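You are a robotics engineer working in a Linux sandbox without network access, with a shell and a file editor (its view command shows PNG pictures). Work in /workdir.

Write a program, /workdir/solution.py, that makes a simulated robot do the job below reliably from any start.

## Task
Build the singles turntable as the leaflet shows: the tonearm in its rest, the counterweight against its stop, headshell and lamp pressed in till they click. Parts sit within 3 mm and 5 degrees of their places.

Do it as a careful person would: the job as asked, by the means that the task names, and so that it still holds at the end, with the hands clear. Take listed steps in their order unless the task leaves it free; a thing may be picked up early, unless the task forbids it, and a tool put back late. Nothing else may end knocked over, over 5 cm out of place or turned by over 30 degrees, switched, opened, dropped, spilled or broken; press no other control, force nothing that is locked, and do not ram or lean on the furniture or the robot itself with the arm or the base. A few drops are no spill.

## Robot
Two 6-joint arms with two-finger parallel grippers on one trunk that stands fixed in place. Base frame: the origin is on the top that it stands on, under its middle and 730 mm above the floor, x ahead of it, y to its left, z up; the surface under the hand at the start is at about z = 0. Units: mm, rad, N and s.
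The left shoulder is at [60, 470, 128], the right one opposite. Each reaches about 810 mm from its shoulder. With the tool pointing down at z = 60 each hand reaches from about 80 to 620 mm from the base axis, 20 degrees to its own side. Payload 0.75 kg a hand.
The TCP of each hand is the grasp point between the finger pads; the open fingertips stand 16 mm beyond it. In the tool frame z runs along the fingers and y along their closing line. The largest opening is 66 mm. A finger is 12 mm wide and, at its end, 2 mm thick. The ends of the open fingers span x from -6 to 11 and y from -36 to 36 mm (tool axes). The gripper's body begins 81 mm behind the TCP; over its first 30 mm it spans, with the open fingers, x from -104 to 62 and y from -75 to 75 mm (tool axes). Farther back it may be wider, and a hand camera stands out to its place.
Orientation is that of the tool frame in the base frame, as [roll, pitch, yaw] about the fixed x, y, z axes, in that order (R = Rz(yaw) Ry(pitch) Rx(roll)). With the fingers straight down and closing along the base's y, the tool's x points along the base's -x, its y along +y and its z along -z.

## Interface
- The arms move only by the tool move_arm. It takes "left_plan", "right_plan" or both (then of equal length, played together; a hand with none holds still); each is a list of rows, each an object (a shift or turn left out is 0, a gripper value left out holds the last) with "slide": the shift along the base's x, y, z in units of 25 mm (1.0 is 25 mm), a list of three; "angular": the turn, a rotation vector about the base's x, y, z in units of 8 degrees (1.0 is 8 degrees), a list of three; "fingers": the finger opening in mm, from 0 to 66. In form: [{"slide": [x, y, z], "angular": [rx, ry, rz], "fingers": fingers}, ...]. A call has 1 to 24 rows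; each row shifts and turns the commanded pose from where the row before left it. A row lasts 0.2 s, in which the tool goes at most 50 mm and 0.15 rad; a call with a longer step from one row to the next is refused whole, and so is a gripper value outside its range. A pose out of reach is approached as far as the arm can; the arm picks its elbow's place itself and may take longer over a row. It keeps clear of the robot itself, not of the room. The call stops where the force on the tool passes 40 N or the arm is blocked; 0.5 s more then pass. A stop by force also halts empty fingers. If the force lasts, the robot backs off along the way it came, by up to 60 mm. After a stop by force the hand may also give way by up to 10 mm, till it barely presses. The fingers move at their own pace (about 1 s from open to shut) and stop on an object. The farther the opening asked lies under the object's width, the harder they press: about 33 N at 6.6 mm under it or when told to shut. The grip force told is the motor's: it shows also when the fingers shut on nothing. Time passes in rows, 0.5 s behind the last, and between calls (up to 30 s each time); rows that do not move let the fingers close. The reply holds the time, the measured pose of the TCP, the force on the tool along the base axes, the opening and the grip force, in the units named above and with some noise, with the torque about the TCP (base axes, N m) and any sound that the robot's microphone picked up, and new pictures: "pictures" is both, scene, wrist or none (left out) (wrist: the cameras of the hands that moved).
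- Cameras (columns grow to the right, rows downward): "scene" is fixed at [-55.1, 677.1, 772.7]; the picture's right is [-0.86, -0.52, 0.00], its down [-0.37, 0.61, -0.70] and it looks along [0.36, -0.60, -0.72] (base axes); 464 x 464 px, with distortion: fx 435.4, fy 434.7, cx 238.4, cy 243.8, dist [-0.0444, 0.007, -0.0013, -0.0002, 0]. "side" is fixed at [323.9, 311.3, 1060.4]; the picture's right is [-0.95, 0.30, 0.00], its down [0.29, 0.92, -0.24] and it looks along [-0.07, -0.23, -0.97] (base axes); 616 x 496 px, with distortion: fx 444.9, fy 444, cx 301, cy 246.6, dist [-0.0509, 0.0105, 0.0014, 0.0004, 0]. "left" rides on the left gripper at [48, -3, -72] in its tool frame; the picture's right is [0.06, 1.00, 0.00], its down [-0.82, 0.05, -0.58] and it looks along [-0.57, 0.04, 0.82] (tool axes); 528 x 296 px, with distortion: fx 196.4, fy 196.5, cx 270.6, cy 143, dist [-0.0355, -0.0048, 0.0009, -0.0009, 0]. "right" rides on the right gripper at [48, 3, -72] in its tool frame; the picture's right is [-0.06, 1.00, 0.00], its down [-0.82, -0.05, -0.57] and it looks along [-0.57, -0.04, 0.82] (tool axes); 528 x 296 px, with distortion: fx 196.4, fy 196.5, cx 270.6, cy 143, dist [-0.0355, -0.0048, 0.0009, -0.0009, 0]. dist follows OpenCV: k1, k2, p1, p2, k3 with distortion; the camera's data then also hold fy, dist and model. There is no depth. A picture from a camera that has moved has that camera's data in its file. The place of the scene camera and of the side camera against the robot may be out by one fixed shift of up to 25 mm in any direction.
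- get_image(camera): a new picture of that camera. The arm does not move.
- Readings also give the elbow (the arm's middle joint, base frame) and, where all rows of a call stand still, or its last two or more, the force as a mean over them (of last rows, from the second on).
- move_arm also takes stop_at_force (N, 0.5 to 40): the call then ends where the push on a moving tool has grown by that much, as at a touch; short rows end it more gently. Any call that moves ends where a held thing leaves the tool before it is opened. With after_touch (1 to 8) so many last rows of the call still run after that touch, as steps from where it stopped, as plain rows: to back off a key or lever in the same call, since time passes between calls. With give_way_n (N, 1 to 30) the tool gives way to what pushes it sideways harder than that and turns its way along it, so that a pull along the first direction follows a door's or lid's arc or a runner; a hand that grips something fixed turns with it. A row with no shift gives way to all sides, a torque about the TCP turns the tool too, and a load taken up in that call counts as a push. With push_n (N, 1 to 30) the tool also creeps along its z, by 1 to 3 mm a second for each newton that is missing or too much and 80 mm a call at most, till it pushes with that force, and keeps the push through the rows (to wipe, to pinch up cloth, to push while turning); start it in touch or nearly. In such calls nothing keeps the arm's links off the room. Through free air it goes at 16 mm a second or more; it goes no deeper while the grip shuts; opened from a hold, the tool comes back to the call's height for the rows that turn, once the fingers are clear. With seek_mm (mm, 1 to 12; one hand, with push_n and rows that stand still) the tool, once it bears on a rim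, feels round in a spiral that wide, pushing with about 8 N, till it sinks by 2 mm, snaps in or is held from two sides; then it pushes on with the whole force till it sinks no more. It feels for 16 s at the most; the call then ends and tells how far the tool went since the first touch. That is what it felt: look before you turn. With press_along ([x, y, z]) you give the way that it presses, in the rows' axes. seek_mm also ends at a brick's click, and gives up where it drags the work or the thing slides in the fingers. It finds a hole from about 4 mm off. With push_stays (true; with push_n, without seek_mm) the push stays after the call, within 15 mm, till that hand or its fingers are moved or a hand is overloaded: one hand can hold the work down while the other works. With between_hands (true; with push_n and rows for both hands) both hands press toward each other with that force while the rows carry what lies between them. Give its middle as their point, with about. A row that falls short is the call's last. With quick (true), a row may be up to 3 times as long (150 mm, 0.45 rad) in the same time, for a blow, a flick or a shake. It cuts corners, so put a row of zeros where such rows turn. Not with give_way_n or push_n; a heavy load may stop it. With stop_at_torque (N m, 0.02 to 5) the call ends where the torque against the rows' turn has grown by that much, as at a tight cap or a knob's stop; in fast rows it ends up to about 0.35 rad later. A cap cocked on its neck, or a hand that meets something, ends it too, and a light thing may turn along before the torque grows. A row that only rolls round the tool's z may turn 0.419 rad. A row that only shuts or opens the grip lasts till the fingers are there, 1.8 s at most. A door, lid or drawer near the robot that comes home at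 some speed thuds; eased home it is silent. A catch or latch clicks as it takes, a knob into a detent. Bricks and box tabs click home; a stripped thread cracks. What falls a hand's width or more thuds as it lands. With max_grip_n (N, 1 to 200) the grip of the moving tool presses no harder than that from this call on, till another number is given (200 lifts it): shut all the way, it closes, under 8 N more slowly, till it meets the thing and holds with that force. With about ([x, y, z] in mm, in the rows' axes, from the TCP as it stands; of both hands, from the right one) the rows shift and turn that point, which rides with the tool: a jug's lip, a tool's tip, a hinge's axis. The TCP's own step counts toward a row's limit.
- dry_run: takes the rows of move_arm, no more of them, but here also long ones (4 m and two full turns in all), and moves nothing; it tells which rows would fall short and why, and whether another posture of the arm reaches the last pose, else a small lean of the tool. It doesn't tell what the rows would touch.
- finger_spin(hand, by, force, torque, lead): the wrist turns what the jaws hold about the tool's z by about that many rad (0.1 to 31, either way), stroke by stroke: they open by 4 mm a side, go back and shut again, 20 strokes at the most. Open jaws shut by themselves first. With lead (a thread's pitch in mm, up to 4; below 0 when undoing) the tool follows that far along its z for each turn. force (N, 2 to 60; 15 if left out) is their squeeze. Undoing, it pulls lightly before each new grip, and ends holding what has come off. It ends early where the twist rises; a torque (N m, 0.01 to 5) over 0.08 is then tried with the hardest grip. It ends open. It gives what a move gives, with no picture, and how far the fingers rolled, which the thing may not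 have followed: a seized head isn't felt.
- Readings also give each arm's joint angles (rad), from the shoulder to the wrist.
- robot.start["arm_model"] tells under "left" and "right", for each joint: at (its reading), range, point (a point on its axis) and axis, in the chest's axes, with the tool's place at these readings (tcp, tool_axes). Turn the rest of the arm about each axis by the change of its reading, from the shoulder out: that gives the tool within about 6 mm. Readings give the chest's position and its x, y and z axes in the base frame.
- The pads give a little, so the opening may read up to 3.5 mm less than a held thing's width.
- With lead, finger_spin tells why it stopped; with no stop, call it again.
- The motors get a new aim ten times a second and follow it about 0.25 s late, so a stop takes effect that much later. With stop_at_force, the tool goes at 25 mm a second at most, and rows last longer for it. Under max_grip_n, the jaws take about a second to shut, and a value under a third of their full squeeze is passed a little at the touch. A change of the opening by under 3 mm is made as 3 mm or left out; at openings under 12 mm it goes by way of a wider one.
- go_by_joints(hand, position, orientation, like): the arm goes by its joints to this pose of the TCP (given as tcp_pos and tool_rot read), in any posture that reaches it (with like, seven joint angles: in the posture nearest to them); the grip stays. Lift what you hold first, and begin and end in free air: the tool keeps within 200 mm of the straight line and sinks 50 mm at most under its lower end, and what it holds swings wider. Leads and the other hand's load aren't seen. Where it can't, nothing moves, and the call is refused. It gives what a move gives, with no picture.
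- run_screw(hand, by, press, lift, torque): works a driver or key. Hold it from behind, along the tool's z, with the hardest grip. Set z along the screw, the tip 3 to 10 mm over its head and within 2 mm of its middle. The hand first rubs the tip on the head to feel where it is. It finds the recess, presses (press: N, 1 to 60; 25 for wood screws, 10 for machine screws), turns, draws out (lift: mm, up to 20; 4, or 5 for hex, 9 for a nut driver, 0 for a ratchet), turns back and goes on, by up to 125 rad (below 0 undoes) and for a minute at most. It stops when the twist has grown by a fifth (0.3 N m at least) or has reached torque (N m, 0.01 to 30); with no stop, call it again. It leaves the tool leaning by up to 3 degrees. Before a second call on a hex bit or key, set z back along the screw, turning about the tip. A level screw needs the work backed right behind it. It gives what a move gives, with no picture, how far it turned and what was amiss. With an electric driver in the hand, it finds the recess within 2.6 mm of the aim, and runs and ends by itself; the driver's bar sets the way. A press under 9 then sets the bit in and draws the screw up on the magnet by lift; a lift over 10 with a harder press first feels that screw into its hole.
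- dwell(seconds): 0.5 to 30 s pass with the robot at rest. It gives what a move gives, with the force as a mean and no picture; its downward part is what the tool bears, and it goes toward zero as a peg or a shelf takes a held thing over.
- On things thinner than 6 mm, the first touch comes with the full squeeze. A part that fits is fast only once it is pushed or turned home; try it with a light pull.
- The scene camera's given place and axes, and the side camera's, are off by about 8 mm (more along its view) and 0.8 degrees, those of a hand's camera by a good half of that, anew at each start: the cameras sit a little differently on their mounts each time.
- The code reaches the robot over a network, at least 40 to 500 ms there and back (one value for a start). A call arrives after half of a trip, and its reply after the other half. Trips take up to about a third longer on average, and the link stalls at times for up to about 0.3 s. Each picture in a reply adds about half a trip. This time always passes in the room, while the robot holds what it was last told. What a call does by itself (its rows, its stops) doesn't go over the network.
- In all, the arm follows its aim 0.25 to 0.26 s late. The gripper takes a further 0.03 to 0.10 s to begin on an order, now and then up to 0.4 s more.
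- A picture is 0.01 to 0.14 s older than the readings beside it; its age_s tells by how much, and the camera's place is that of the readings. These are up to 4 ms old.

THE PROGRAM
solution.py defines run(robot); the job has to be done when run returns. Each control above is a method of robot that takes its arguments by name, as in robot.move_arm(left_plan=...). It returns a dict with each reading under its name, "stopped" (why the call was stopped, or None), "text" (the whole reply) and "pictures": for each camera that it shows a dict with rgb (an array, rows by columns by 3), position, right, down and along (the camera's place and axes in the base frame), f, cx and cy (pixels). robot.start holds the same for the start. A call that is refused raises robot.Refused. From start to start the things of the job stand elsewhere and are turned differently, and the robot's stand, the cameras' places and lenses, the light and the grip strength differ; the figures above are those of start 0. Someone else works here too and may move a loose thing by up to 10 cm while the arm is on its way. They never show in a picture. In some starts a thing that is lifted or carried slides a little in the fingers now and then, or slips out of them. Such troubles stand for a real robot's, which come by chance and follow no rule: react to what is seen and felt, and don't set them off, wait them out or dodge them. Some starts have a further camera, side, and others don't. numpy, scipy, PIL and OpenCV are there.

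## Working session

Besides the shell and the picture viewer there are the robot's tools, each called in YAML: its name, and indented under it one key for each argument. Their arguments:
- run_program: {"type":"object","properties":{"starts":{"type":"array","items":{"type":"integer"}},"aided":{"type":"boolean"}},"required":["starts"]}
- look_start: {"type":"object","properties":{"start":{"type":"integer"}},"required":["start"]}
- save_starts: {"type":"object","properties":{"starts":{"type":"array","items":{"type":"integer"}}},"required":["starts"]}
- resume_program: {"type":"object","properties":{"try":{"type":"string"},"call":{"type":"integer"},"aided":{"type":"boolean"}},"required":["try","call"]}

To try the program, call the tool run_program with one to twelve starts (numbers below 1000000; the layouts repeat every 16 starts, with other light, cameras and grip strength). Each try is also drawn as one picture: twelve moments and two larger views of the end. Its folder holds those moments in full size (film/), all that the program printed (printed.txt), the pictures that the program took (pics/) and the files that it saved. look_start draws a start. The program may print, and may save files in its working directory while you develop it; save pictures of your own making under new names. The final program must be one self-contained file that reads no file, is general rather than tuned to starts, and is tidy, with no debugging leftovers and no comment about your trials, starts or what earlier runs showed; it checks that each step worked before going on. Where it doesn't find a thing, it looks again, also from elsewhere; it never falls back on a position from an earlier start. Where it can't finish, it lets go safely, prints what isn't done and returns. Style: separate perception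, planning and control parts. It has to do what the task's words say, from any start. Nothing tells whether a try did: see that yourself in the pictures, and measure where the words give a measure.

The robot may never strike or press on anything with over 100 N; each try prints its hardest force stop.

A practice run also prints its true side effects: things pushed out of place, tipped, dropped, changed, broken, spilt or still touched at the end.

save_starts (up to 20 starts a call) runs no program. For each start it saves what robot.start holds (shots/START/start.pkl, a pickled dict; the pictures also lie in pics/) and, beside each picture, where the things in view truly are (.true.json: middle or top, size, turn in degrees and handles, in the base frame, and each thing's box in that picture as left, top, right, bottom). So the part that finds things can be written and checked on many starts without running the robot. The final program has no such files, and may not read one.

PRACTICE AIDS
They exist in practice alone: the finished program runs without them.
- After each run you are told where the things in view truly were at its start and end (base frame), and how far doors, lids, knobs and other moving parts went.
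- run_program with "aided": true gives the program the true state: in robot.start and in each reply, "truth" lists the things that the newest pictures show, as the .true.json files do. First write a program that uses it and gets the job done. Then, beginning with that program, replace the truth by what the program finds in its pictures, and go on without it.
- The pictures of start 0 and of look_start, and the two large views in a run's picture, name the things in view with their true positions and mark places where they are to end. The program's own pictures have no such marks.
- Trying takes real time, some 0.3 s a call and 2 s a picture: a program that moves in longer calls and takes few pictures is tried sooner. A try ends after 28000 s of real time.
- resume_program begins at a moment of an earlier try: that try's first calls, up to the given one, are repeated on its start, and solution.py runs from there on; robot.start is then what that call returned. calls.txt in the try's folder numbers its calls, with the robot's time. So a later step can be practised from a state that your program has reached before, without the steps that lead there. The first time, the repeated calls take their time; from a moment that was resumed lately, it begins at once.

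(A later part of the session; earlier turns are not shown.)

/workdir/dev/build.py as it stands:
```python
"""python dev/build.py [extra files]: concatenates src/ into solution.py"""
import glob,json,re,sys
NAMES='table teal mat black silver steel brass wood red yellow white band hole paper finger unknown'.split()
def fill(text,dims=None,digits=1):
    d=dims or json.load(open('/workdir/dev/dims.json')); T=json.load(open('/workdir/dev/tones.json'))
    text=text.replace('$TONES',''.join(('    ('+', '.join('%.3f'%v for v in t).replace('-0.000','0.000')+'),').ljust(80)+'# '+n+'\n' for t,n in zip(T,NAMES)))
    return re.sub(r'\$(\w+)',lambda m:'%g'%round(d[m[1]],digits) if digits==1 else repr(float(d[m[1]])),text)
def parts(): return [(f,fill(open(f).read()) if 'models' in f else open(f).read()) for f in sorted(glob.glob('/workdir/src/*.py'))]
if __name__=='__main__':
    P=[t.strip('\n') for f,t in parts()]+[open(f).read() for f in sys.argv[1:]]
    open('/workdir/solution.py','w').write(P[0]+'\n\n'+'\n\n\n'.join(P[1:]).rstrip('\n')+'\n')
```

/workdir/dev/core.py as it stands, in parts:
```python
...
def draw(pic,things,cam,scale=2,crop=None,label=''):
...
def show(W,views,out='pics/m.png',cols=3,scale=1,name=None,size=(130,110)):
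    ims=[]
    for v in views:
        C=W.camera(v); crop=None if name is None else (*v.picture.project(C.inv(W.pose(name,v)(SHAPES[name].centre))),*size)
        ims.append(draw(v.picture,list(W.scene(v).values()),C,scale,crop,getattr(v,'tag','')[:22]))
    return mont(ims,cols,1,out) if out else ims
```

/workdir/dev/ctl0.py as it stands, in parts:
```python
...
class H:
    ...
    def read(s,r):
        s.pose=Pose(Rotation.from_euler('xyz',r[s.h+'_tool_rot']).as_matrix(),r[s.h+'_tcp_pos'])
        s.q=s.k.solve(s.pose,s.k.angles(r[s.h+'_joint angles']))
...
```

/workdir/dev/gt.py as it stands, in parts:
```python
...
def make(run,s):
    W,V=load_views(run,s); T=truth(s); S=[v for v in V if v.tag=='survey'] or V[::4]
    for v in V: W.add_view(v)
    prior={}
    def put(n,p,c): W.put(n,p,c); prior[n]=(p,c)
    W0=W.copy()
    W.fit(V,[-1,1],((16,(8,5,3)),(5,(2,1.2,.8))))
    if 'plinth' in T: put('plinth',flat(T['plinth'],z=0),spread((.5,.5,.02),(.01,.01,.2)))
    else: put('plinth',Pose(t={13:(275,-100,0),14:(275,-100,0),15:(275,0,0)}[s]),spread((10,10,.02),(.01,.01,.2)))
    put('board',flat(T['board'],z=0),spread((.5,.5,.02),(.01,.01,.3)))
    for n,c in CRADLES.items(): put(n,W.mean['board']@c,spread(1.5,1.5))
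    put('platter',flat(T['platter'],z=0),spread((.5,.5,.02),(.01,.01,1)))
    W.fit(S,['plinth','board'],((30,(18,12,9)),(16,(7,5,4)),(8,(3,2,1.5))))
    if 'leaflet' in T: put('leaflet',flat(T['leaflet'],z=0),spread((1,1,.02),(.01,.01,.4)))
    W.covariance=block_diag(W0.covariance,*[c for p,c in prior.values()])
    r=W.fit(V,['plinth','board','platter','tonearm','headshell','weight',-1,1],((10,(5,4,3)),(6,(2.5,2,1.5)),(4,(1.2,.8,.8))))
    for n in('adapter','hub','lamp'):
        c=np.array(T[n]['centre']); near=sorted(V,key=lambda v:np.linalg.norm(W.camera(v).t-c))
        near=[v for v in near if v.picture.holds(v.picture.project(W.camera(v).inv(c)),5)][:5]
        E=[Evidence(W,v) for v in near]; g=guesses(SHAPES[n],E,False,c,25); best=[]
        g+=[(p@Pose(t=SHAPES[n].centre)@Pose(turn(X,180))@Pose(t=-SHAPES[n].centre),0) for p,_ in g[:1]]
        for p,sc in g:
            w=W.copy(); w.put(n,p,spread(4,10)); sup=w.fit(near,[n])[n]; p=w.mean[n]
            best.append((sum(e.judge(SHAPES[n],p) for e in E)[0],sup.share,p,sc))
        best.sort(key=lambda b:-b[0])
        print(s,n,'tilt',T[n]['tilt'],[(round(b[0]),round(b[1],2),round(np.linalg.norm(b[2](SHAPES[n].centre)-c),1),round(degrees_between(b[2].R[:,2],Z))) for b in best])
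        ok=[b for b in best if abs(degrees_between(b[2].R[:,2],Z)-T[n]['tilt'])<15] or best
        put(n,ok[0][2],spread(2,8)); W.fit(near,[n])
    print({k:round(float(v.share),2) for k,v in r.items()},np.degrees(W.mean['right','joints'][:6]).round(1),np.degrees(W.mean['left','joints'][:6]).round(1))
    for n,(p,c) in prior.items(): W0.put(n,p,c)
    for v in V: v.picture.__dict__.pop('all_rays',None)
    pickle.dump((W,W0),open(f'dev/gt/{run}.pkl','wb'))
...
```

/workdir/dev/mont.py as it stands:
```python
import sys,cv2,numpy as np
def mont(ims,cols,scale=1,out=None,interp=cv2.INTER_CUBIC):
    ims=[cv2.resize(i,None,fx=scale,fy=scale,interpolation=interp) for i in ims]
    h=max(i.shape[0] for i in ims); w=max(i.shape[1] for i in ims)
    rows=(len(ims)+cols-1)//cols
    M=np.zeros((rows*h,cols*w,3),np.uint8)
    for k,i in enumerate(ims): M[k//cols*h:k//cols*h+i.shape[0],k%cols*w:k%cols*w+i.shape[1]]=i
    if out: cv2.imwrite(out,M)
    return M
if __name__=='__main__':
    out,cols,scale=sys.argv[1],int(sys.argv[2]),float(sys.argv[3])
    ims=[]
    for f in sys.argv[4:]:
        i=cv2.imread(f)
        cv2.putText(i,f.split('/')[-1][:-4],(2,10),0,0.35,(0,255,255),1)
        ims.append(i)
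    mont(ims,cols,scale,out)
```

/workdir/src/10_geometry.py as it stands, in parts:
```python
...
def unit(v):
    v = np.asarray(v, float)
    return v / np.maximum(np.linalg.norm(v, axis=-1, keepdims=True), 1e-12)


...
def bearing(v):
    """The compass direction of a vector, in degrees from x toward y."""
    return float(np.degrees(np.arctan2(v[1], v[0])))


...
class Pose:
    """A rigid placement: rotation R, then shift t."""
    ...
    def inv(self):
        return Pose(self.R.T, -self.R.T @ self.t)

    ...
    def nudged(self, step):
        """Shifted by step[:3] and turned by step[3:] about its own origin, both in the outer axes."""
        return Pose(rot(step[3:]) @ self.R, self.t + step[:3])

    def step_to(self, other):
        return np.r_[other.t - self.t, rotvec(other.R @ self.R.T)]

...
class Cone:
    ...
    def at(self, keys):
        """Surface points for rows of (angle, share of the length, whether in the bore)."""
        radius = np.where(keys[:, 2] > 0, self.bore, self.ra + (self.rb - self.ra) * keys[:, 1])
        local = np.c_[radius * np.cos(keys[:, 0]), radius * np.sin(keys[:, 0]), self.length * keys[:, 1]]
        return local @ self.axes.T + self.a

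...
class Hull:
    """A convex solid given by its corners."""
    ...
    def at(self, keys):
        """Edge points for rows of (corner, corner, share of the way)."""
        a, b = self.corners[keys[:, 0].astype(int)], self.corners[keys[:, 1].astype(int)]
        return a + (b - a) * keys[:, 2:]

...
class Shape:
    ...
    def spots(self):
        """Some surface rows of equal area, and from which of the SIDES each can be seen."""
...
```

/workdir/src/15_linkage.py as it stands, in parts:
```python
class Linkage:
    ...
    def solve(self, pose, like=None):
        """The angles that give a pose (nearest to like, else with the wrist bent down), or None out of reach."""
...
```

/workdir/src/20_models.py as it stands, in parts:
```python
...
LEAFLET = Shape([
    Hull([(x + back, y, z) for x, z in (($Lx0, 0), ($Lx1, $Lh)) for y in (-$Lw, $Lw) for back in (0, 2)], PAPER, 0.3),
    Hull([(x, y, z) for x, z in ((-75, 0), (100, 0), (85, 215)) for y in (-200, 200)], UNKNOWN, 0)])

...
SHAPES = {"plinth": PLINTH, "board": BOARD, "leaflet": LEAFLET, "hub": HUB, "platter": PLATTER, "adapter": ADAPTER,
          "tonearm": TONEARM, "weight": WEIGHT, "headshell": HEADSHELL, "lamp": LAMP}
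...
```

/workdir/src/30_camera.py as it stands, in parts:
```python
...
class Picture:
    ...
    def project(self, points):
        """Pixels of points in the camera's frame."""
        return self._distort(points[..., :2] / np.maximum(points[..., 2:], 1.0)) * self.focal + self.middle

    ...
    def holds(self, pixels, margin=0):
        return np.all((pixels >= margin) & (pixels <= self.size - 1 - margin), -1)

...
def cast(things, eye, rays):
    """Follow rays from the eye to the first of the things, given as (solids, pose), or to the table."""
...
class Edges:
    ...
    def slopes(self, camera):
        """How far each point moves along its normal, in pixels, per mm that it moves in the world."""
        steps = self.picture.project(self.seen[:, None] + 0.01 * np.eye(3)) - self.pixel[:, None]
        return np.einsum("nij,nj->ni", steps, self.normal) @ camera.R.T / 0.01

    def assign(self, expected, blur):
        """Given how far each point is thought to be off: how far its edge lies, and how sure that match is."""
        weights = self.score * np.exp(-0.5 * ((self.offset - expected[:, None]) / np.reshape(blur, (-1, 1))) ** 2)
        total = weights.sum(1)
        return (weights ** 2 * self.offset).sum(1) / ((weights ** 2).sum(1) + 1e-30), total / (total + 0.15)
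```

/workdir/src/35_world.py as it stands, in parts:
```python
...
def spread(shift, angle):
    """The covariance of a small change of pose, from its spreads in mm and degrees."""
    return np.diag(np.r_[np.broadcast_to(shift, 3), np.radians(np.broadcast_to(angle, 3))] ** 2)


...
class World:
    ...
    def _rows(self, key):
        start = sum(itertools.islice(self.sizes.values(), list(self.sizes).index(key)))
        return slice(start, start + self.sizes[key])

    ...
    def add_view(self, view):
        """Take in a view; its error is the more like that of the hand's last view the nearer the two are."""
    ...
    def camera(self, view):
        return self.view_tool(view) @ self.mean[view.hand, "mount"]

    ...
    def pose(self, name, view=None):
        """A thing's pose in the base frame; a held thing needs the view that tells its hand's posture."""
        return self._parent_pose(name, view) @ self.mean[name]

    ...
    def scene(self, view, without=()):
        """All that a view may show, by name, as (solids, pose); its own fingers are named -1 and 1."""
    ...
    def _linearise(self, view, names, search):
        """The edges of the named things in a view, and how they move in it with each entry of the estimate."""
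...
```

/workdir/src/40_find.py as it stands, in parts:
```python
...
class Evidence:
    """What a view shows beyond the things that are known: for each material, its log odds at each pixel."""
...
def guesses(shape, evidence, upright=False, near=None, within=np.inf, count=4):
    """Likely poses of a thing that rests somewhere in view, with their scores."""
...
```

View /workdir/pics/m.png

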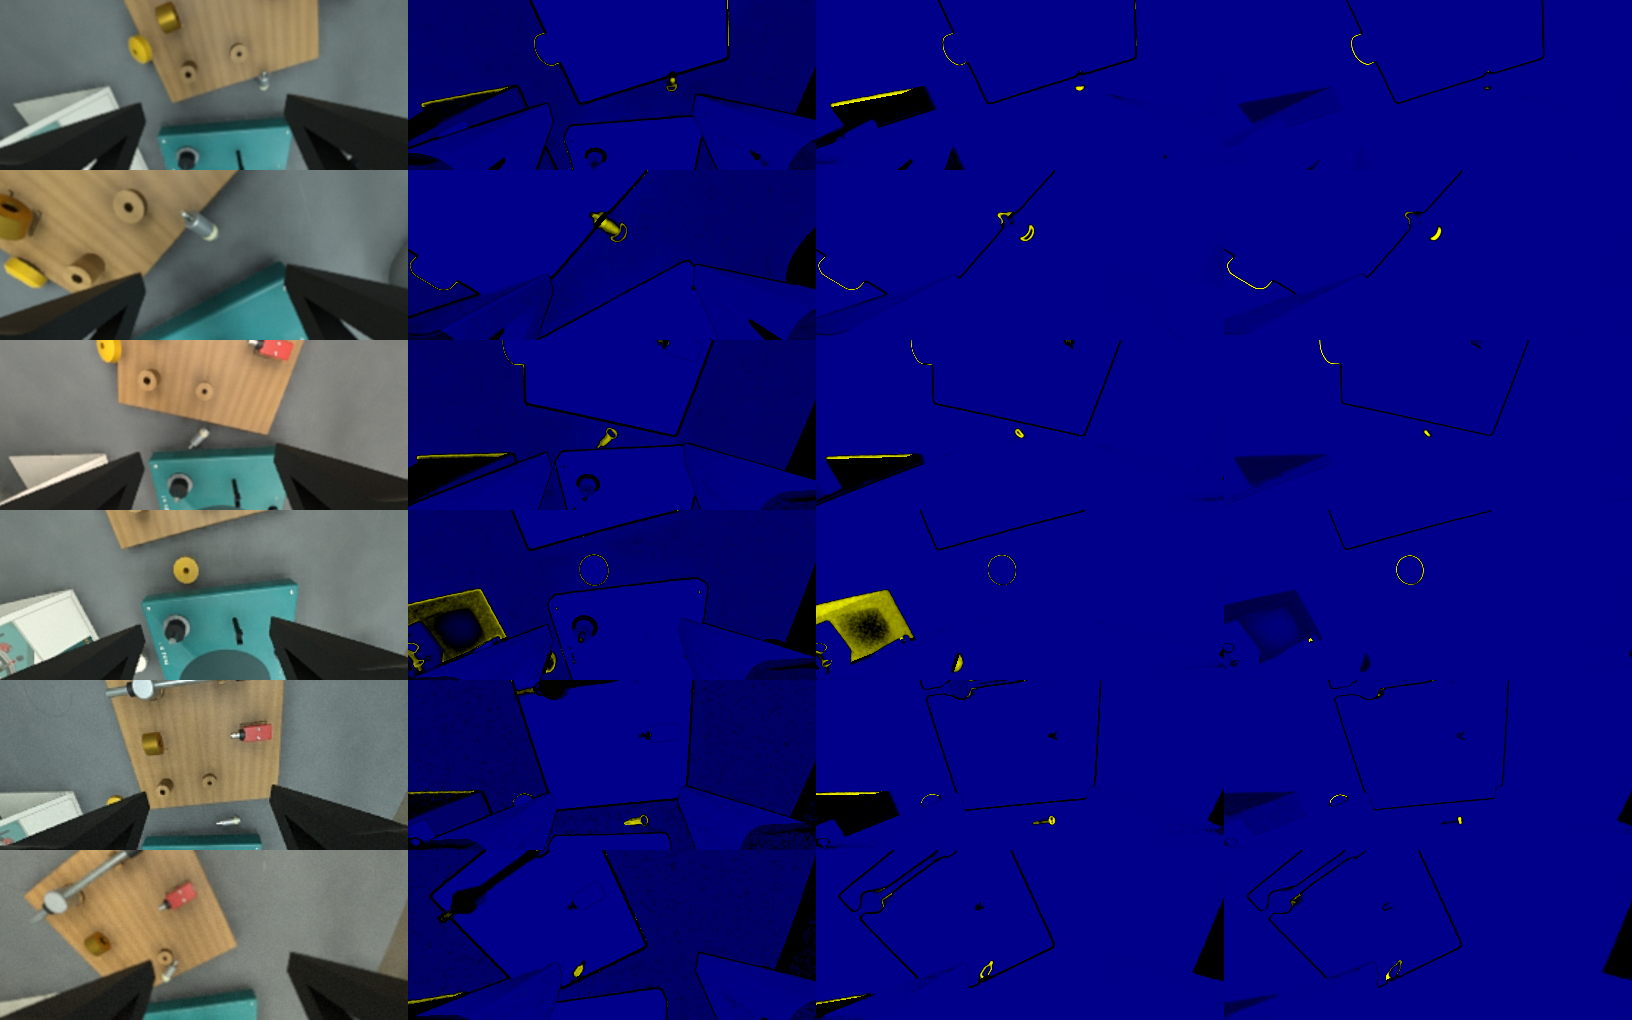

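```bash
cd /workdir && sed -i 's/Hull(\[(x, y, z) for x, z in ((-75, 0), (100, 0), (85, 215)) for y in (-200, 200)\], UNKNOWN, 0)/Hull([(x, y, z) for x, z in ((-88, 0), (108, 0), (104, 255)) for y in (-212, 212)], UNKNOWN, 0)/' src/20_models.py && python - <<'E'
s=open('dev/gt.py').read()
s=s.replace("    W.covariance=block_diag","    else: g=guesses(LEAFLET,[Evidence(W,v) for v in S],True); print([(p.t.round(),round(bearing(p.R[:,0])),round(sc)) for p,sc in g]); put('leaflet',g[0][0],spread((8,8,.02),(.01,.01,2)))\n    W.covariance=block_diag")
s=s.replace("r=W.fit(V,['plinth','board',","r=W.fit(V,['leaflet','plinth','board',")
s=s.replace("    for v in V: v.picture","    for n in('adapter','hub','lamp'): W0.put(n,W.mean[n],spread(3,8))\n    for v in V: v.picture")
open('dev/gt.py','w').write(s)
E
export OMP_NUM_THREADS=1 OPENBLAS_NUM_THREADS=1; (python dev/gt.py 2 3 4 7 1 > /tmp/a.txt 2>&1 & python dev/gt.py 9 10 14 15 > /tmp/b.txt 2>&1; wait); cat /tmp/a.txt /tmp/b.txt | sed 's/np.float64//g' | cut -c1-170
```

```text
[(array([513., -58.,   0.]), 155, 82373), (array([460., -92.,   0.]), 172, 80960), (array([457.,   1.,  -0.]), 176, 74529), (array([609., -12.,   0.]), 3, 71582)]
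2 adapter tilt 180 [(8637, (0.6), (1.7), 179), (8493, (0.59), (2.9), 166), (8401, (0.55), (5.5), 3), (8373, (0.55), (1.9), 160), (8339, (0.59), (3.1), 154)]
2 hub tilt 0 [(3461, (0.71), (5.9), 171), (3450, (0.7), (3.2), 8), (3378, (0.63), (2.4), 13), (3210, (0.58), (3.6), 28), (3184, (0.58), (5.6), 22)]
2 lamp tilt 90 [(2411, (0.72), (0.2), 91), (2326, (0.62), (2.0), 99), (2132, (0.61), (4.3), 107), (1088, (0.58), (0.7), 104), (900, (0.55), (1.3), 85)]
{'leaflet': 0.19, 'plinth': 0.78, 'board': 0.77, 'platter': 0.61, 'tonearm': 0.68, 'headshell': 0.74, 'weight': 0.82, -1: 0.79, 1: 0.82} [-0.6  0.2  0.2  1.2 -0.4  2.7] [
3 adapter tilt 0 [(9500, (0.71), (1.3), 0), (9397, (0.67), (5.4), 176), (9364, (0.69), (5.3), 180), (8963, (0.57), (5.4), 157), (7659, (0.62), (7.2), 132)]
3 hub tilt 0 [(12216, (0.78), (2.4), 0), (12215, (0.78), (6.0), 179), (12188, (0.78), (5.7), 179), (9323, (0.38), (9.7), 67), (8909, (0.41), (8.7), 49)]
3 lamp tilt 90 [(2190, (0.67), (1.1), 93), (1674, (0.57), (5.1), 76), (1275, (0.53), (9.5), 118), (451, (0.5), (2.2), 113), (444, (0.41), (0.9), 93)]
{'leaflet': 0.67, 'plinth': 0.77, 'board': 0.77, 'platter': 0.62, 'tonearm': 0.71, 'headshell': 0.72, 'weight': 0.81, -1: 0.82, 1: 0.82} [ 1.   0.2 -0.5 -2.7 -0.2  0.3] [
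4 adapter tilt 38 [(10448, (0.62), (2.7), 38), (10438, (0.7), (1.9), 37), (10192, (0.68), (3.4), 144), (10122, (0.69), (3.5), 144), (8327, (0.51), (12.0), 120)]
4 hub tilt 0 [(29514, (0.79), (1.3), 0), (29173, (0.77), (5.2), 179), (23893, (0.45), (3.1), 37), (23204, (0.43), (2.9), 33), (22719, (0.39), (6.1), 62)]
4 lamp tilt 90 [(4954, (0.73), (1.4), 95), (4929, (0.74), (0.5), 92), (2457, (0.45), (3.1), 162), (2234, (0.52), (0.3), 100), (2224, (0.53), (0.4), 99)]
{'leaflet': 0.7, 'plinth': 0.77, 'board': 0.67, 'platter': 0.6, 'tonearm': 0.66, 'headshell': 0.73, 'weight': 0.78, -1: 0.82, 1: 0.82} [ 0.7  0.3 -1.1 -2.4  1.2  2.9] [ 2
7 adapter tilt 41 [(8100, (0.61), (1.7), 41), (8097, (0.59), (1.1), 41), (7589, (0.63), (3.3), 142), (7252, (0.46), (3.3), 138), (6359, (0.43), (11.7), 101)]
7 hub tilt 0 [(18280, (0.75), (1.4), 0), (18158, (0.76), (4.7), 179), (17513, (0.58), (1.7), 16), (16909, (0.49), (1.4), 20), (16504, (0.43), (3.1), 40)]
7 lamp tilt 130 [(1049, (0.63), (1.0), 131), (439, (0.47), (18.3), 102), (360, (0.43), (18.8), 110), (254, (0.61), (27.9), 116), (-573, (0.47), (1.8), 54)]
{'leaflet': 0.64, 'plinth': 0.76, 'board': 0.69, 'platter': 0.58, 'tonearm': 0.72, 'headshell': 0.73, 'weight': 0.78, -1: 0.82, 1: 0.81} [-0.5 -0.5 -0.7  1.4 -0.5  0.8] [
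1 adapter tilt 0 [(7479, (0.37), (1.4), 164), (7436, (0.4), (1.4), 167), (7155, (0.42), (8.1), 170), (5290, (0.23), (65.9), 84), (3629, (0.16), (64.7), 91)]
1 hub tilt 0 [(36835, (0.74), (1.6), 0), (36482, (0.69), (4.6), 178), (34465, (0.55), (2.4), 13), (32358, (0.44), (0.9), 24), (29796, (0.42), (5.3), 33)]
1 lamp tilt 90 [(12824, (0.69), (1.1), 92), (11738, (0.6), (1.9), 84), (5912, (0.37), (6.6), 139), (4776, (0.39), (1.3), 108), (3311, (0.37), (1.1), 86)]
{'leaflet': 0.51, 'plinth': 0.73, 'board': 0.69, 'platter': 0.47, 'tonearm': 0.68, 'headshell': 0.66, 'weight': 0.74, -1: 0.49, 1: 0.5} [ 1.3  0.4 -0.6 -3.9  0.1  0.2] [ 
9 adapter tilt 35 [(11277, (0.63), (1.0), 35), (10762, (0.63), (4.1), 146), (10168, (0.46), (2.4), 137), (9691, (0.37), (6.8), 62), (9301, (0.45), (6.7), 120)]
9 hub tilt 0 [(21432, (0.75), (2.1), 0), (21230, (0.75), (5.8), 179), (20107, (0.56), (1.8), 16), (20040, (0.51), (2.5), 25), (19815, (0.53), (2.7), 31)]
9 lamp tilt 90 [(1860, (0.57), (2.1), 94), (1726, (0.54), (1.7), 92), (659, (0.44), (8.0), 105), (278, (0.41), (1.9), 108), (-62, (0.37), (1.4), 89)]
{'leaflet': 0.68, 'plinth': 0.78, 'board': 0.7, 'platter': 0.63, 'tonearm': 0.71, 'headshell': 0.69, 'weight': 0.78, -1: 0.83, 1: 0.82} [-0.3  0.7 -0.8  0.1  1.1 -1.3] [ 
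10 adapter tilt 0 [(9528, (0.66), (0.9), 2), (9474, (0.58), (3.2), 174), (9422, (0.62), (3.9), 177), (8927, (0.45), (1.9), 26), (7855, (0.52), (5.4), 105)]
10 hub tilt 28 [(23695, (0.73), (2.6), 28), (22654, (0.61), (2.5), 35), (22258, (0.58), (2.3), 31), (22014, (0.58), (5.3), 148), (20844, (0.48), (2.3), 50)]
10 lamp tilt 90 [(4086, (0.62), (1.2), 95), (3330, (0.61), (2.0), 81), (2268, (0.46), (5.9), 121), (1740, (0.41), (5.5), 147), (680, (0.42), (0.7), 94)]
{'leaflet': 0.71, 'plinth': 0.76, 'board': 0.7, 'platter': 0.6, 'tonearm': 0.68, 'headshell': 0.71, 'weight': 0.8, -1: 0.82, 1: 0.79} [ 1.4  0.2 -0.6 -3.5 -0.4  1.7] [ 0.
14 adapter tilt 0 [(6959, (0.45), (2.6), 167), (6863, (0.51), (2.9), 164), (6794, (0.43), (2.8), 159), (6762, (0.52), (2.3), 1), (6587, (0.45), (3.5), 145)]
14 hub tilt 90 [(11952, (0.64), (0.3), 89), (11864, (0.64), (3.8), 91), (11860, (0.65), (0.5), 89), (8757, (0.41), (0.7), 76), (6825, (0.37), (4.1), 66)]
14 lamp tilt 90 [(3016, (0.67), (1.5), 94), (3010, (0.67), (2.1), 85), (2803, (0.62), (2.1), 97), (1828, (0.42), (5.7), 152), (1159, (0.47), (1.8), 97)]
{'leaflet': 0.65, 'plinth': 0.74, 'board': 0.67, 'platter': 0.59, 'tonearm': 0.66, 'headshell': 0.68, 'weight': 0.75, -1: 0.82, 1: 0.8} [-2.   0.1 -0.3  4.7  1.1  2.1] [ 
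[(array([468., 244.,   0.]), 169, 111299), (array([483., 218.,   0.]), 157, 105235), (array([454., 260.,   0.]), 177, 95600), (array([586.,  63.,   0.]), 8, 93313)]
15 adapter tilt 31 [(9451, (0.62), (1.0), 31), (9075, (0.6), (3.1), 152), (8468, (0.4), (4.1), 51), (8177, (0.38), (7.0), 113), (7957, (0.43), (10.7), 143)]
15 hub tilt 54 [(19776, (0.74), (0.7), 54), (19531, (0.72), (4.5), 125), (19481, (0.72), (4.6), 125), (19448, (0.69), (4.2), 126), (11676, (0.34), (1.7), 28)]
15 lamp tilt 90 [(3392, (0.59), (2.1), 93), (3300, (0.62), (0.6), 87), (2593, (0.49), (5.3), 107), (1546, (0.46), (3.8), 102), (1334, (0.38), (3.8), 84)]
{'leaflet': 0.14, 'plinth': 0.75, 'board': 0.66, 'platter': 0.58, 'tonearm': 0.7, 'headshell': 0.72, 'weight': 0.8, -1: 0.81, 1: 0.81} [ 1.3 -0.1 -0.  -3.2 -0.4  0.5] [-0
```

```bash
cd /workdir && python - <<'E'
s=open('src/20_models.py').read()
s=s.replace("    Hull([(x, y, z) for x, z in ((-88, 0), (108, 0), (104, 255)) for y in (-212, 212)], UNKNOWN, 0)])","    *(Hull([(x, y + side, z) for x, z in (($Wx0, 0), ($Wx1, 0), ($Wx2, $Wh)) for side in (-1, 1)], PAPER, 0.3)\n      for y in (-$Wy, $Wy))])")
open('src/20_models.py','w').write(s)
import json
d=json.load(open('dev/dims.json')); d.update(Wx0=-90,Wx1=95,Wx2=50,Wh=195,Wy=180); json.dump(d,open('dev/dims.json','w'))
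E
cat > dev/v5.py <<'E'
exec(open('dev/core.py').read())
ims=[]
for a in sys.argv[1:]:
    s,i=a.split(':'); W,W0=pickle.load(open(glob.glob(f'dev/gt/*_start{s}.pkl')[0],'rb')); ims+=show(W,[W.views[int(i)]],None,scale=1.5)
mont(ims,2,1,'pics/m.png')
E
python dev/v5.py 7:2 9:2 9:5 3:5 4:3 10:6
```

```text
(no output)
```

View /workdir/pics/m.png

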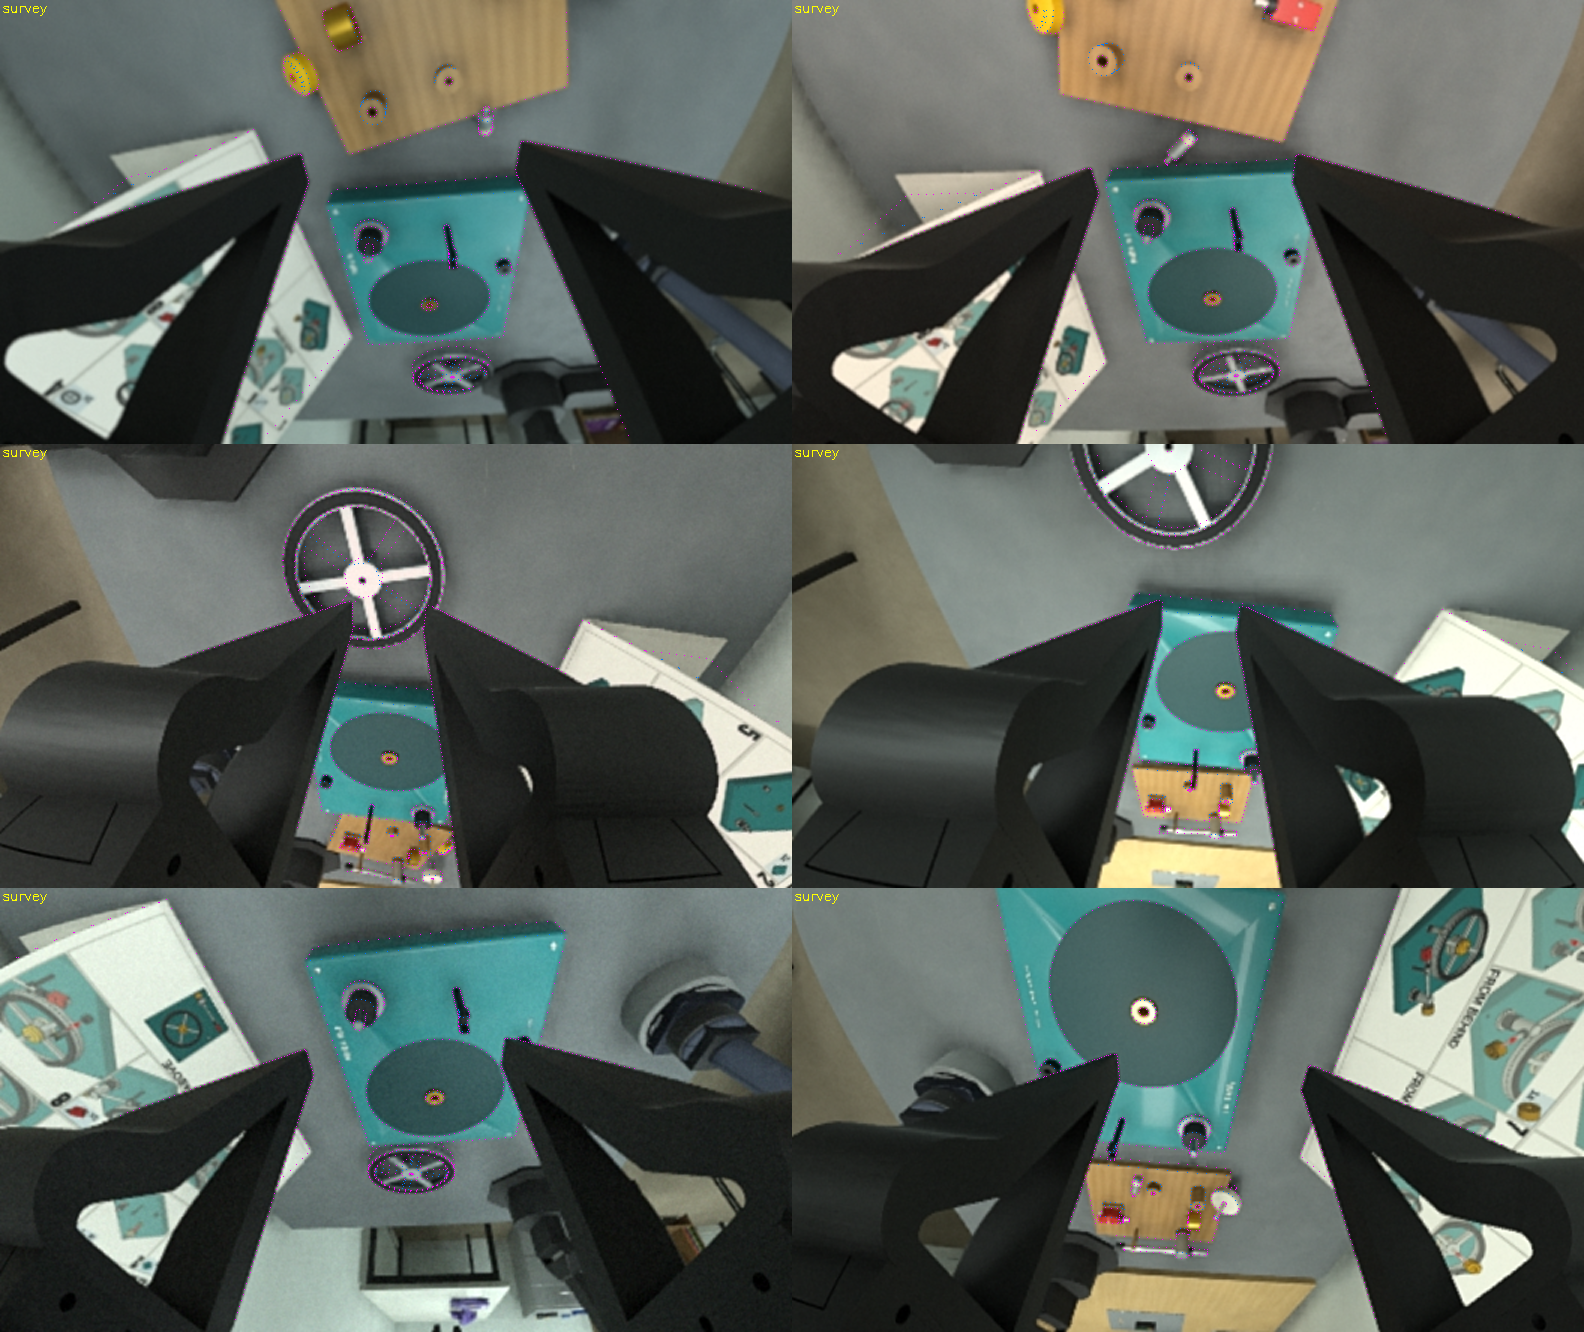

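```bash
cd /workdir && python - <<'E'
import json
d=json.load(open('dev/dims.json')); d.update(Wx0=-90,Wx1=85,Wx2=40,Wh=185,Wy=203); json.dump(d,open('dev/dims.json','w')); json.dump(d,open('dev/dims0.json','w'))
s=open('dev/gt.py').read()
s=s.replace("    for v in V: W.add_view(v)","    if s==1: m=pickle.load(open('dev/m1.pkl','rb')); W.mean.update({(h,'mount'):m['006_start1',h] for h in HANDS})\n    for v in V: W.add_view(v)")
open('dev/gt.py','w').write(s)
E
cat > dev/ba.py <<'E'
"""python dev/ba.py iterations [fixed-regex]: bundle adjustment of dev/dims.json over dev/gt/*.pkl"""
exec(open('dev/core.py').read())
TPL=open('src/20_models.py').read(); dims=json.load(open('dev/dims.json')); dims0=json.load(open('dev/dims0.json'))
def shapes(d):
    g=dict(globals()); g['Shape']=lambda solids,is_round=False:type('S',(),{'solids':solids}); exec(build.fill(TPL,d,9),g); return g['SHAPES']
FIX=sys.argv[2] if len(sys.argv)>2 else 'bX|bY|bh|fx|Pb0'
free=[k for k in dims if not re.fullmatch(FIX,k) and '$'+k in TPL]
runs={f:pickle.load(open(f,'rb')) for f in sorted(glob.glob(os.environ.get('GT','dev/gt/*.pkl')))}
def off(W,W0):
    x=np.zeros(len(W.covariance)); P=np.zeros_like(W.covariance); idx=np.concatenate([np.arange(len(x))[W._rows(k)] for k in W0.mean])
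    P[np.ix_(idx,idx)]=W0.covariance
    for k,v in W.mean.items(): x[W._rows(k)]=W0.mean[k].step_to(v) if isinstance(v,Pose) else v-W0.mean[k]
    return x,np.linalg.inv(P)
N=int(sys.argv[1])
for it in range(N):
    M=shapes(dims); dM={k:shapes({**dims,k:dims[k]+.01}) for k in free}
    for n in M: SHAPES[n].solids=M[n].solids
    sig=lambda s:np.r_[s.corners.ravel()] if isinstance(s,Hull) else np.r_[s.a,s.length,s.ra,s.rb,s.bore]
    dep={(n,j):[c for c,k in enumerate(free) if np.abs(sig(s)-sig(dM[k][n].solids[j])).max()>1e-6] for n in M for j,s in enumerate(M[n].solids)}
    search,blurs=(8,(3,2)) if it<N-4 else (5,(1.5,1)) if it<N-2 else (4,(1,.8))
    data=[]
    for f,(W,W0) in runs.items():
        S=[]
        for v in W.views:
            r=W._linearise(v,list(W.parent)+[-1,1],search)
            if not r: continue
            e,J=r; G=e.slopes(W.camera(v)); K=np.zeros((len(J),len(free)))
            for n in set(e.names)-{-1,1}:
                Rn=W.pose(n,v).R
                for j in np.unique(e.solid[e.names==n]):
                    k=(e.names==n)&(e.solid==j)
                    for c in dep[n,j]: K[k,c]=(((dM[free[c]][n].solids[j].at(e.keys[k])-e.local[k])/.01)@Rn.T*G[k]).sum(1)
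            S.append((e,np.hstack([J,K])))
        data.append([W,S,*off(W,W0),np.zeros(len(W.covariance))])
    y=np.zeros(len(free)); sg=np.array([10. if k[0] in 'LW' else 2. for k in free])
    for bl in blurs:
        Hs=np.diag(1/sg**2); gs=np.array([dims0[k]-dims[k] for k in free])/sg**2; back=[]; sh=[]
        for W,S,x0,Pi,x in data:
            n=len(x); H=block_diag(Pi,np.zeros((len(free),)*2)); g=np.r_[-Pi@x0,0*y]
            for e,J in S:
                d,w=e.assign(J@np.r_[x,y],bl); JW=J*(.6*w*e.weight/bl**2)[:,None]; H+=JW.T@J; g+=JW.T@d; sh.append((w@e.trust,e.trust.sum()))
            A=np.linalg.inv(H[:n,:n]); Hs+=H[n:,n:]-H[n:,:n]@A@H[:n,n:]; gs+=g[n:]-H[n:,:n]@A@g[:n]; back.append((A,g[:n],H[:n,n:]))
        y=np.linalg.solve(Hs,gs)
        for row,(A,g,B) in zip(data,back): row[4]=A@(g-B@y)
    for W,S,x0,Pi,x in data:
        for k,v in W.mean.items(): c=x[W._rows(k)]; W.mean[k]=v.nudged(c) if isinstance(v,Pose) else v+c
    for k,c in zip(free,y): dims[k]+=c
    sh=np.sum(sh,0); print(it,'share %.3f'%(sh[0]/sh[1]),'step %.2f'%np.abs(y).max(),flush=True)
sd=np.sqrt(np.diag(np.linalg.inv(Hs)))
print(' '.join(f'{k}={dims[k]:.1f}'+(f'({s:.1f})' if s>.25 else '') for k,s in zip(free,sd)))
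json.dump(dims,open('dev/dims.json','w'))
for f,v in runs.items(): pickle.dump(v,open(f,'wb'))
w=np.array([W.mean[v] for W,_ in runs.values() for v in W.views]); print('wander rms',w.std(0)*[1,1,1,57.3,57.3,57.3])
for key in('joints','tool'):
    a=np.array([W.mean[h,key] if key=='joints' else Pose().step_to(W.mean[h,key]) for W,_ in runs.values() for h in HANDS])*([57.3]*12 if key=='joints' else [1,1,1,57.3,57.3,57.3]); print(key,'mean',a.mean(0),'sd',a.std(0))
a=np.array([W0.mean[h,'mount'].step_to(W.mean[h,'mount']) for W,W0 in runs.values() for h in HANDS])*[1,1,1,57.3,57.3,57.3]; print('mount',a.mean(0),a.std(0))
E
export OMP_NUM_THREADS=1 OPENBLAS_NUM_THREADS=1; (python dev/gt.py 2 1 > /tmp/a.txt 2>&1 & python dev/gt.py 15 > /tmp/b.txt 2>&1; wait); cat /tmp/a.txt /tmp/b.txt | sed 's/np.float64//g' | cut -c1-170; time python dev/ba.py 7
```

```text
[(array([552.,   8.,   0.]), -15, 96653), (array([574., -14.,   0.]), 3, 92340), (array([574., -16.,   0.]), 10, 90406), (array([596.,   0.,   0.]), 9, 88423)]
2 adapter tilt 180 [(9690, (0.62), (1.9), 178), (9668, (0.58), (1.4), 173), (9653, (0.58), (1.6), 171), (9572, (0.57), (2.9), 169), (9436, (0.56), (5.4), 2)]
2 hub tilt 0 [(1758, (0.55), (3.9), 168), (1741, (0.51), (5.5), 15), (1682, (0.7), (2.2), 2), (1435, (0.47), (6.7), 154), (1374, (0.51), (2.9), 14)]
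2 lamp tilt 90 [(2424, (0.71), (0.5), 91), (1669, (0.57), (3.9), 122), (1054, (0.55), (0.6), 105), (1041, (0.6), (1.0), 97), (797, (0.56), (1.8), 82)]
{'leaflet': 0.23, 'plinth': 0.78, 'board': 0.76, 'platter': 0.62, 'tonearm': 0.67, 'headshell': 0.74, 'weight': 0.81, -1: 0.82, 1: 0.82} [-0.5  0.1  0.2  1.1 -0.4  2.8] [
1 adapter tilt 0 [(7865, (0.5), (2.2), 167), (7785, (0.38), (3.0), 164), (7730, (0.6), (2.6), 2), (7657, (0.36), (1.8), 159), (5065, (0.16), (67.6), 79)]
1 hub tilt 0 [(36600, (0.69), (1.7), 2), (35098, (0.55), (3.5), 173), (32168, (0.46), (2.2), 25), (32129, (0.49), (2.5), 16), (31378, (0.39), (3.1), 27)]
1 lamp tilt 90 [(12933, (0.68), (0.9), 92), (10387, (0.56), (3.2), 79), (9118, (0.46), (4.4), 115), (6444, (0.35), (6.3), 132), (3824, (0.4), (1.0), 90)]
{'leaflet': 0.54, 'plinth': 0.75, 'board': 0.72, 'platter': 0.55, 'tonearm': 0.7, 'headshell': 0.67, 'weight': 0.76, -1: 0.8, 1: 0.77} [ 1.3  0.4 -0.5 -3.9  0.   0.6] [ 0
[(array([558.,  83.,   0.]), 14, 127858), (array([534., 135.,   0.]), -1, 117948), (array([571.,  77.,   0.]), 33, 116959), (array([522.,  83.,   0.]), -10, 115125)]
15 adapter tilt 31 [(9473, (0.62), (1.2), 31), (9181, (0.59), (2.5), 150), (8486, (0.4), (4.3), 52), (8402, (0.48), (8.7), 128), (8318, (0.43), (10.1), 121)]
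15 hub tilt 54 [(19766, (0.72), (0.8), 54), (19520, (0.72), (4.7), 125), (18932, (0.58), (3.2), 129), (17575, (0.46), (2.5), 131), (8429, (0.23), (13.3), 66)]
15 lamp tilt 90 [(3424, (0.59), (1.9), 94), (3408, (0.61), (0.8), 89), (2773, (0.51), (6.1), 105), (1589, (0.48), (2.9), 102), (1311, (0.37), (3.2), 80)]
{'leaflet': 0.55, 'plinth': 0.76, 'board': 0.66, 'platter': 0.6, 'tonearm': 0.69, 'headshell': 0.72, 'weight': 0.8, -1: 0.83, 1: 0.82} [ 1.2 -0.1  0.  -3.2 -0.4  0.5] [-0
0 share 0.780 step 18.48
1 share 0.783 step 17.78
2 share 0.783 step 11.89
3 share 0.746 step 9.22
4 share 0.747 step 4.32
5 share 0.733 step 1.60
6 share 0.733 step 1.25
ph=45.8 pz0=10.0(0.3) px=116.2 py=148.6 bx=5.3 by=40.5 matr=90.9 bearr=11.5 bearh=4.7 bearo=4.3 sx=-96.8 sy=-34.5 sr=9.2 sh=12.1 vx=70.7 vy=-104.8 flr=20.4 flh=6.3 vr=14.6 vh=26.1 pinr=4.8 pinh=47.0 rx=-21.6 ry=-104.8 rr=3.6 rh=47.1 rw=7.6 rt=3.7 rb=51.2 rm=6.9 rp=1.1 rtop=61.0 h1x=70.6 h1y=65.5 h1r=11.8 h1h=48.3 h1o=4.2 h2x=-4.7 h2y=65.4 h2r=11.9 h2h=30.3 h2o=3.2 tx=55.1(0.3) ty=-76.4(0.3) tr=13.6 th=25.5(0.4) kx=-78.1(0.3) ky=-5.0 kX=18.8(0.3) kY=11.7 kh=23.5(0.4) Lx0=-91.6(0.4) Lx1=42.5(1.3) Lh=245.0(0.5) Lw=210.3(0.6) hubr=25.0 hub0=30.0(0.3) hub1=41.6(0.3) spr=3.3 shr=3.2 hubL=75.7(0.3) Pbh=25.2 Pbr=20.2 Po=3.3 Psw=7.5 Psz0=13.6(0.3) Psz1=25.0 Pm0=24.1 Pr=85.0(0.3) Pi=73.2 Ph=24.8 Pmr=85.1 Pmi=73.1 ar=18.5 ah=14.4 ah1=10.2 ar0=18.5(2.0) ar1=18.6 ah2=10.0 ar2=13.8 ao=3.2 ao0=3.5(0.3) Hr=12.9 Hh=37.6 tz=29.4 tubr=4.2 fr0=-125.5 fr1=-108.9 frr=7.7 st1=19.6 str=7.7 stubr=4.8 stub1=48.8 cwr=15.7 cwh=10.4 cwo=5.0 hs0=-48.2(0.4) hs1=-10.5(0.4) hsw=9.3 hsz0=1.3(0.4) hsz1=4.1 hb0=-44.1(0.5) hb1=-12.6(0.5) hbw=8.2 hbz=-14.8 cl0=-11.7(0.4) cl1=-4.6(0.4) clr=6.4 plr=3.2 pl1=5.9(0.4) lr=6.9 l0=11.4 l1=34.1 l2=40.5 lL=45.3 lpr=1.7 lbr=7.3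 lcr=6.7 Wx0=-98.5(0.6) Wx1=95.6(1.2) Wx2=10.9(0.9) Wh=191.7(1.2) Wy=209.1
wander rms [0.54 0.73 0.53 0.14 0.12 0.12]
joints mean [ 0.47 -0.05 -0.29 -1.27  0.11  0.65  0.   -0.06 -0.08  0.1  -0.02  0.  ] sd [1.08 0.46 0.58 2.77 1.22 1.53 0.   0.15 0.18 0.18 0.14 0.  ]
tool mean [ 1.86  0.71 -0.57  0.01 -0.01  0.04] sd [1.11 1.41 1.37 0.19 0.15 0.08]
mount [-1.32  0.17  0.05 -0.06 -0.02  0.01] [3.8  3.04 4.67 0.24 0.24 0.38]
real	1m20.886s
user	1m17.715s
sys	0m2.874s
```

```bash
cd /workdir && python - <<'E'
import json
d=json.load(open('dev/dims.json')); d.update(Lh=265,Lx1=53,ah1=10.2,ar0=18.5,ar1=14,ah2=14.0,ar2=13.8,ah=14.6,lpr=2.8); json.dump(d,open('dev/dims.json','w'))
E
cat > dev/v6.py <<'E'
exec(open('dev/core.py').read())
R=[pickle.load(open(f,'rb'))[0] for f in sorted(glob.glob(os.environ.get('GT','dev/gt/*.pkl')))]; ims=[]
for n in sys.argv[1:]:
    c=[]
    for W in R:
        if n not in W.parent: continue
        for v in W.views:
            C=W.camera(v); p=C.inv(W.pose(n,v)(SHAPES[n].centre)); u=v.picture.project(p)
            if v.picture.holds(u,25) and p[2]>0:
                sc=W.scene(v); h=cast(list(sc.values()),C.t,unit(W.pose(n,v)(SHAPES[n].spots[0][:,:3])-C.t))
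                if (h.owner==list(sc).index(n)).mean()>.8: c.append((p[2],W,v,u))
    c.sort(key=lambda x:x[0]); used=[]
    for d,W,v,u in c:
        if sum(w is W for w in used)>=2: continue
        used.append(W); s=int(SHAPES[n].reach*2.3*196/d); C=W.camera(v)
        raw=draw(v.picture,[],C,260/s,(*u,s,s),'%.0f'%d) ; ims+=[cv2.resize(raw,(260,260)),cv2.resize(draw(v.picture,list(W.scene(v).values()),C,260/s,(*u,s,s)),(260,260))]
        if len(used)==6: break
mont(ims,6,1,'pics/m.png')
E
python dev/v6.py adapter lamp hub
```

```text
(no output)
```

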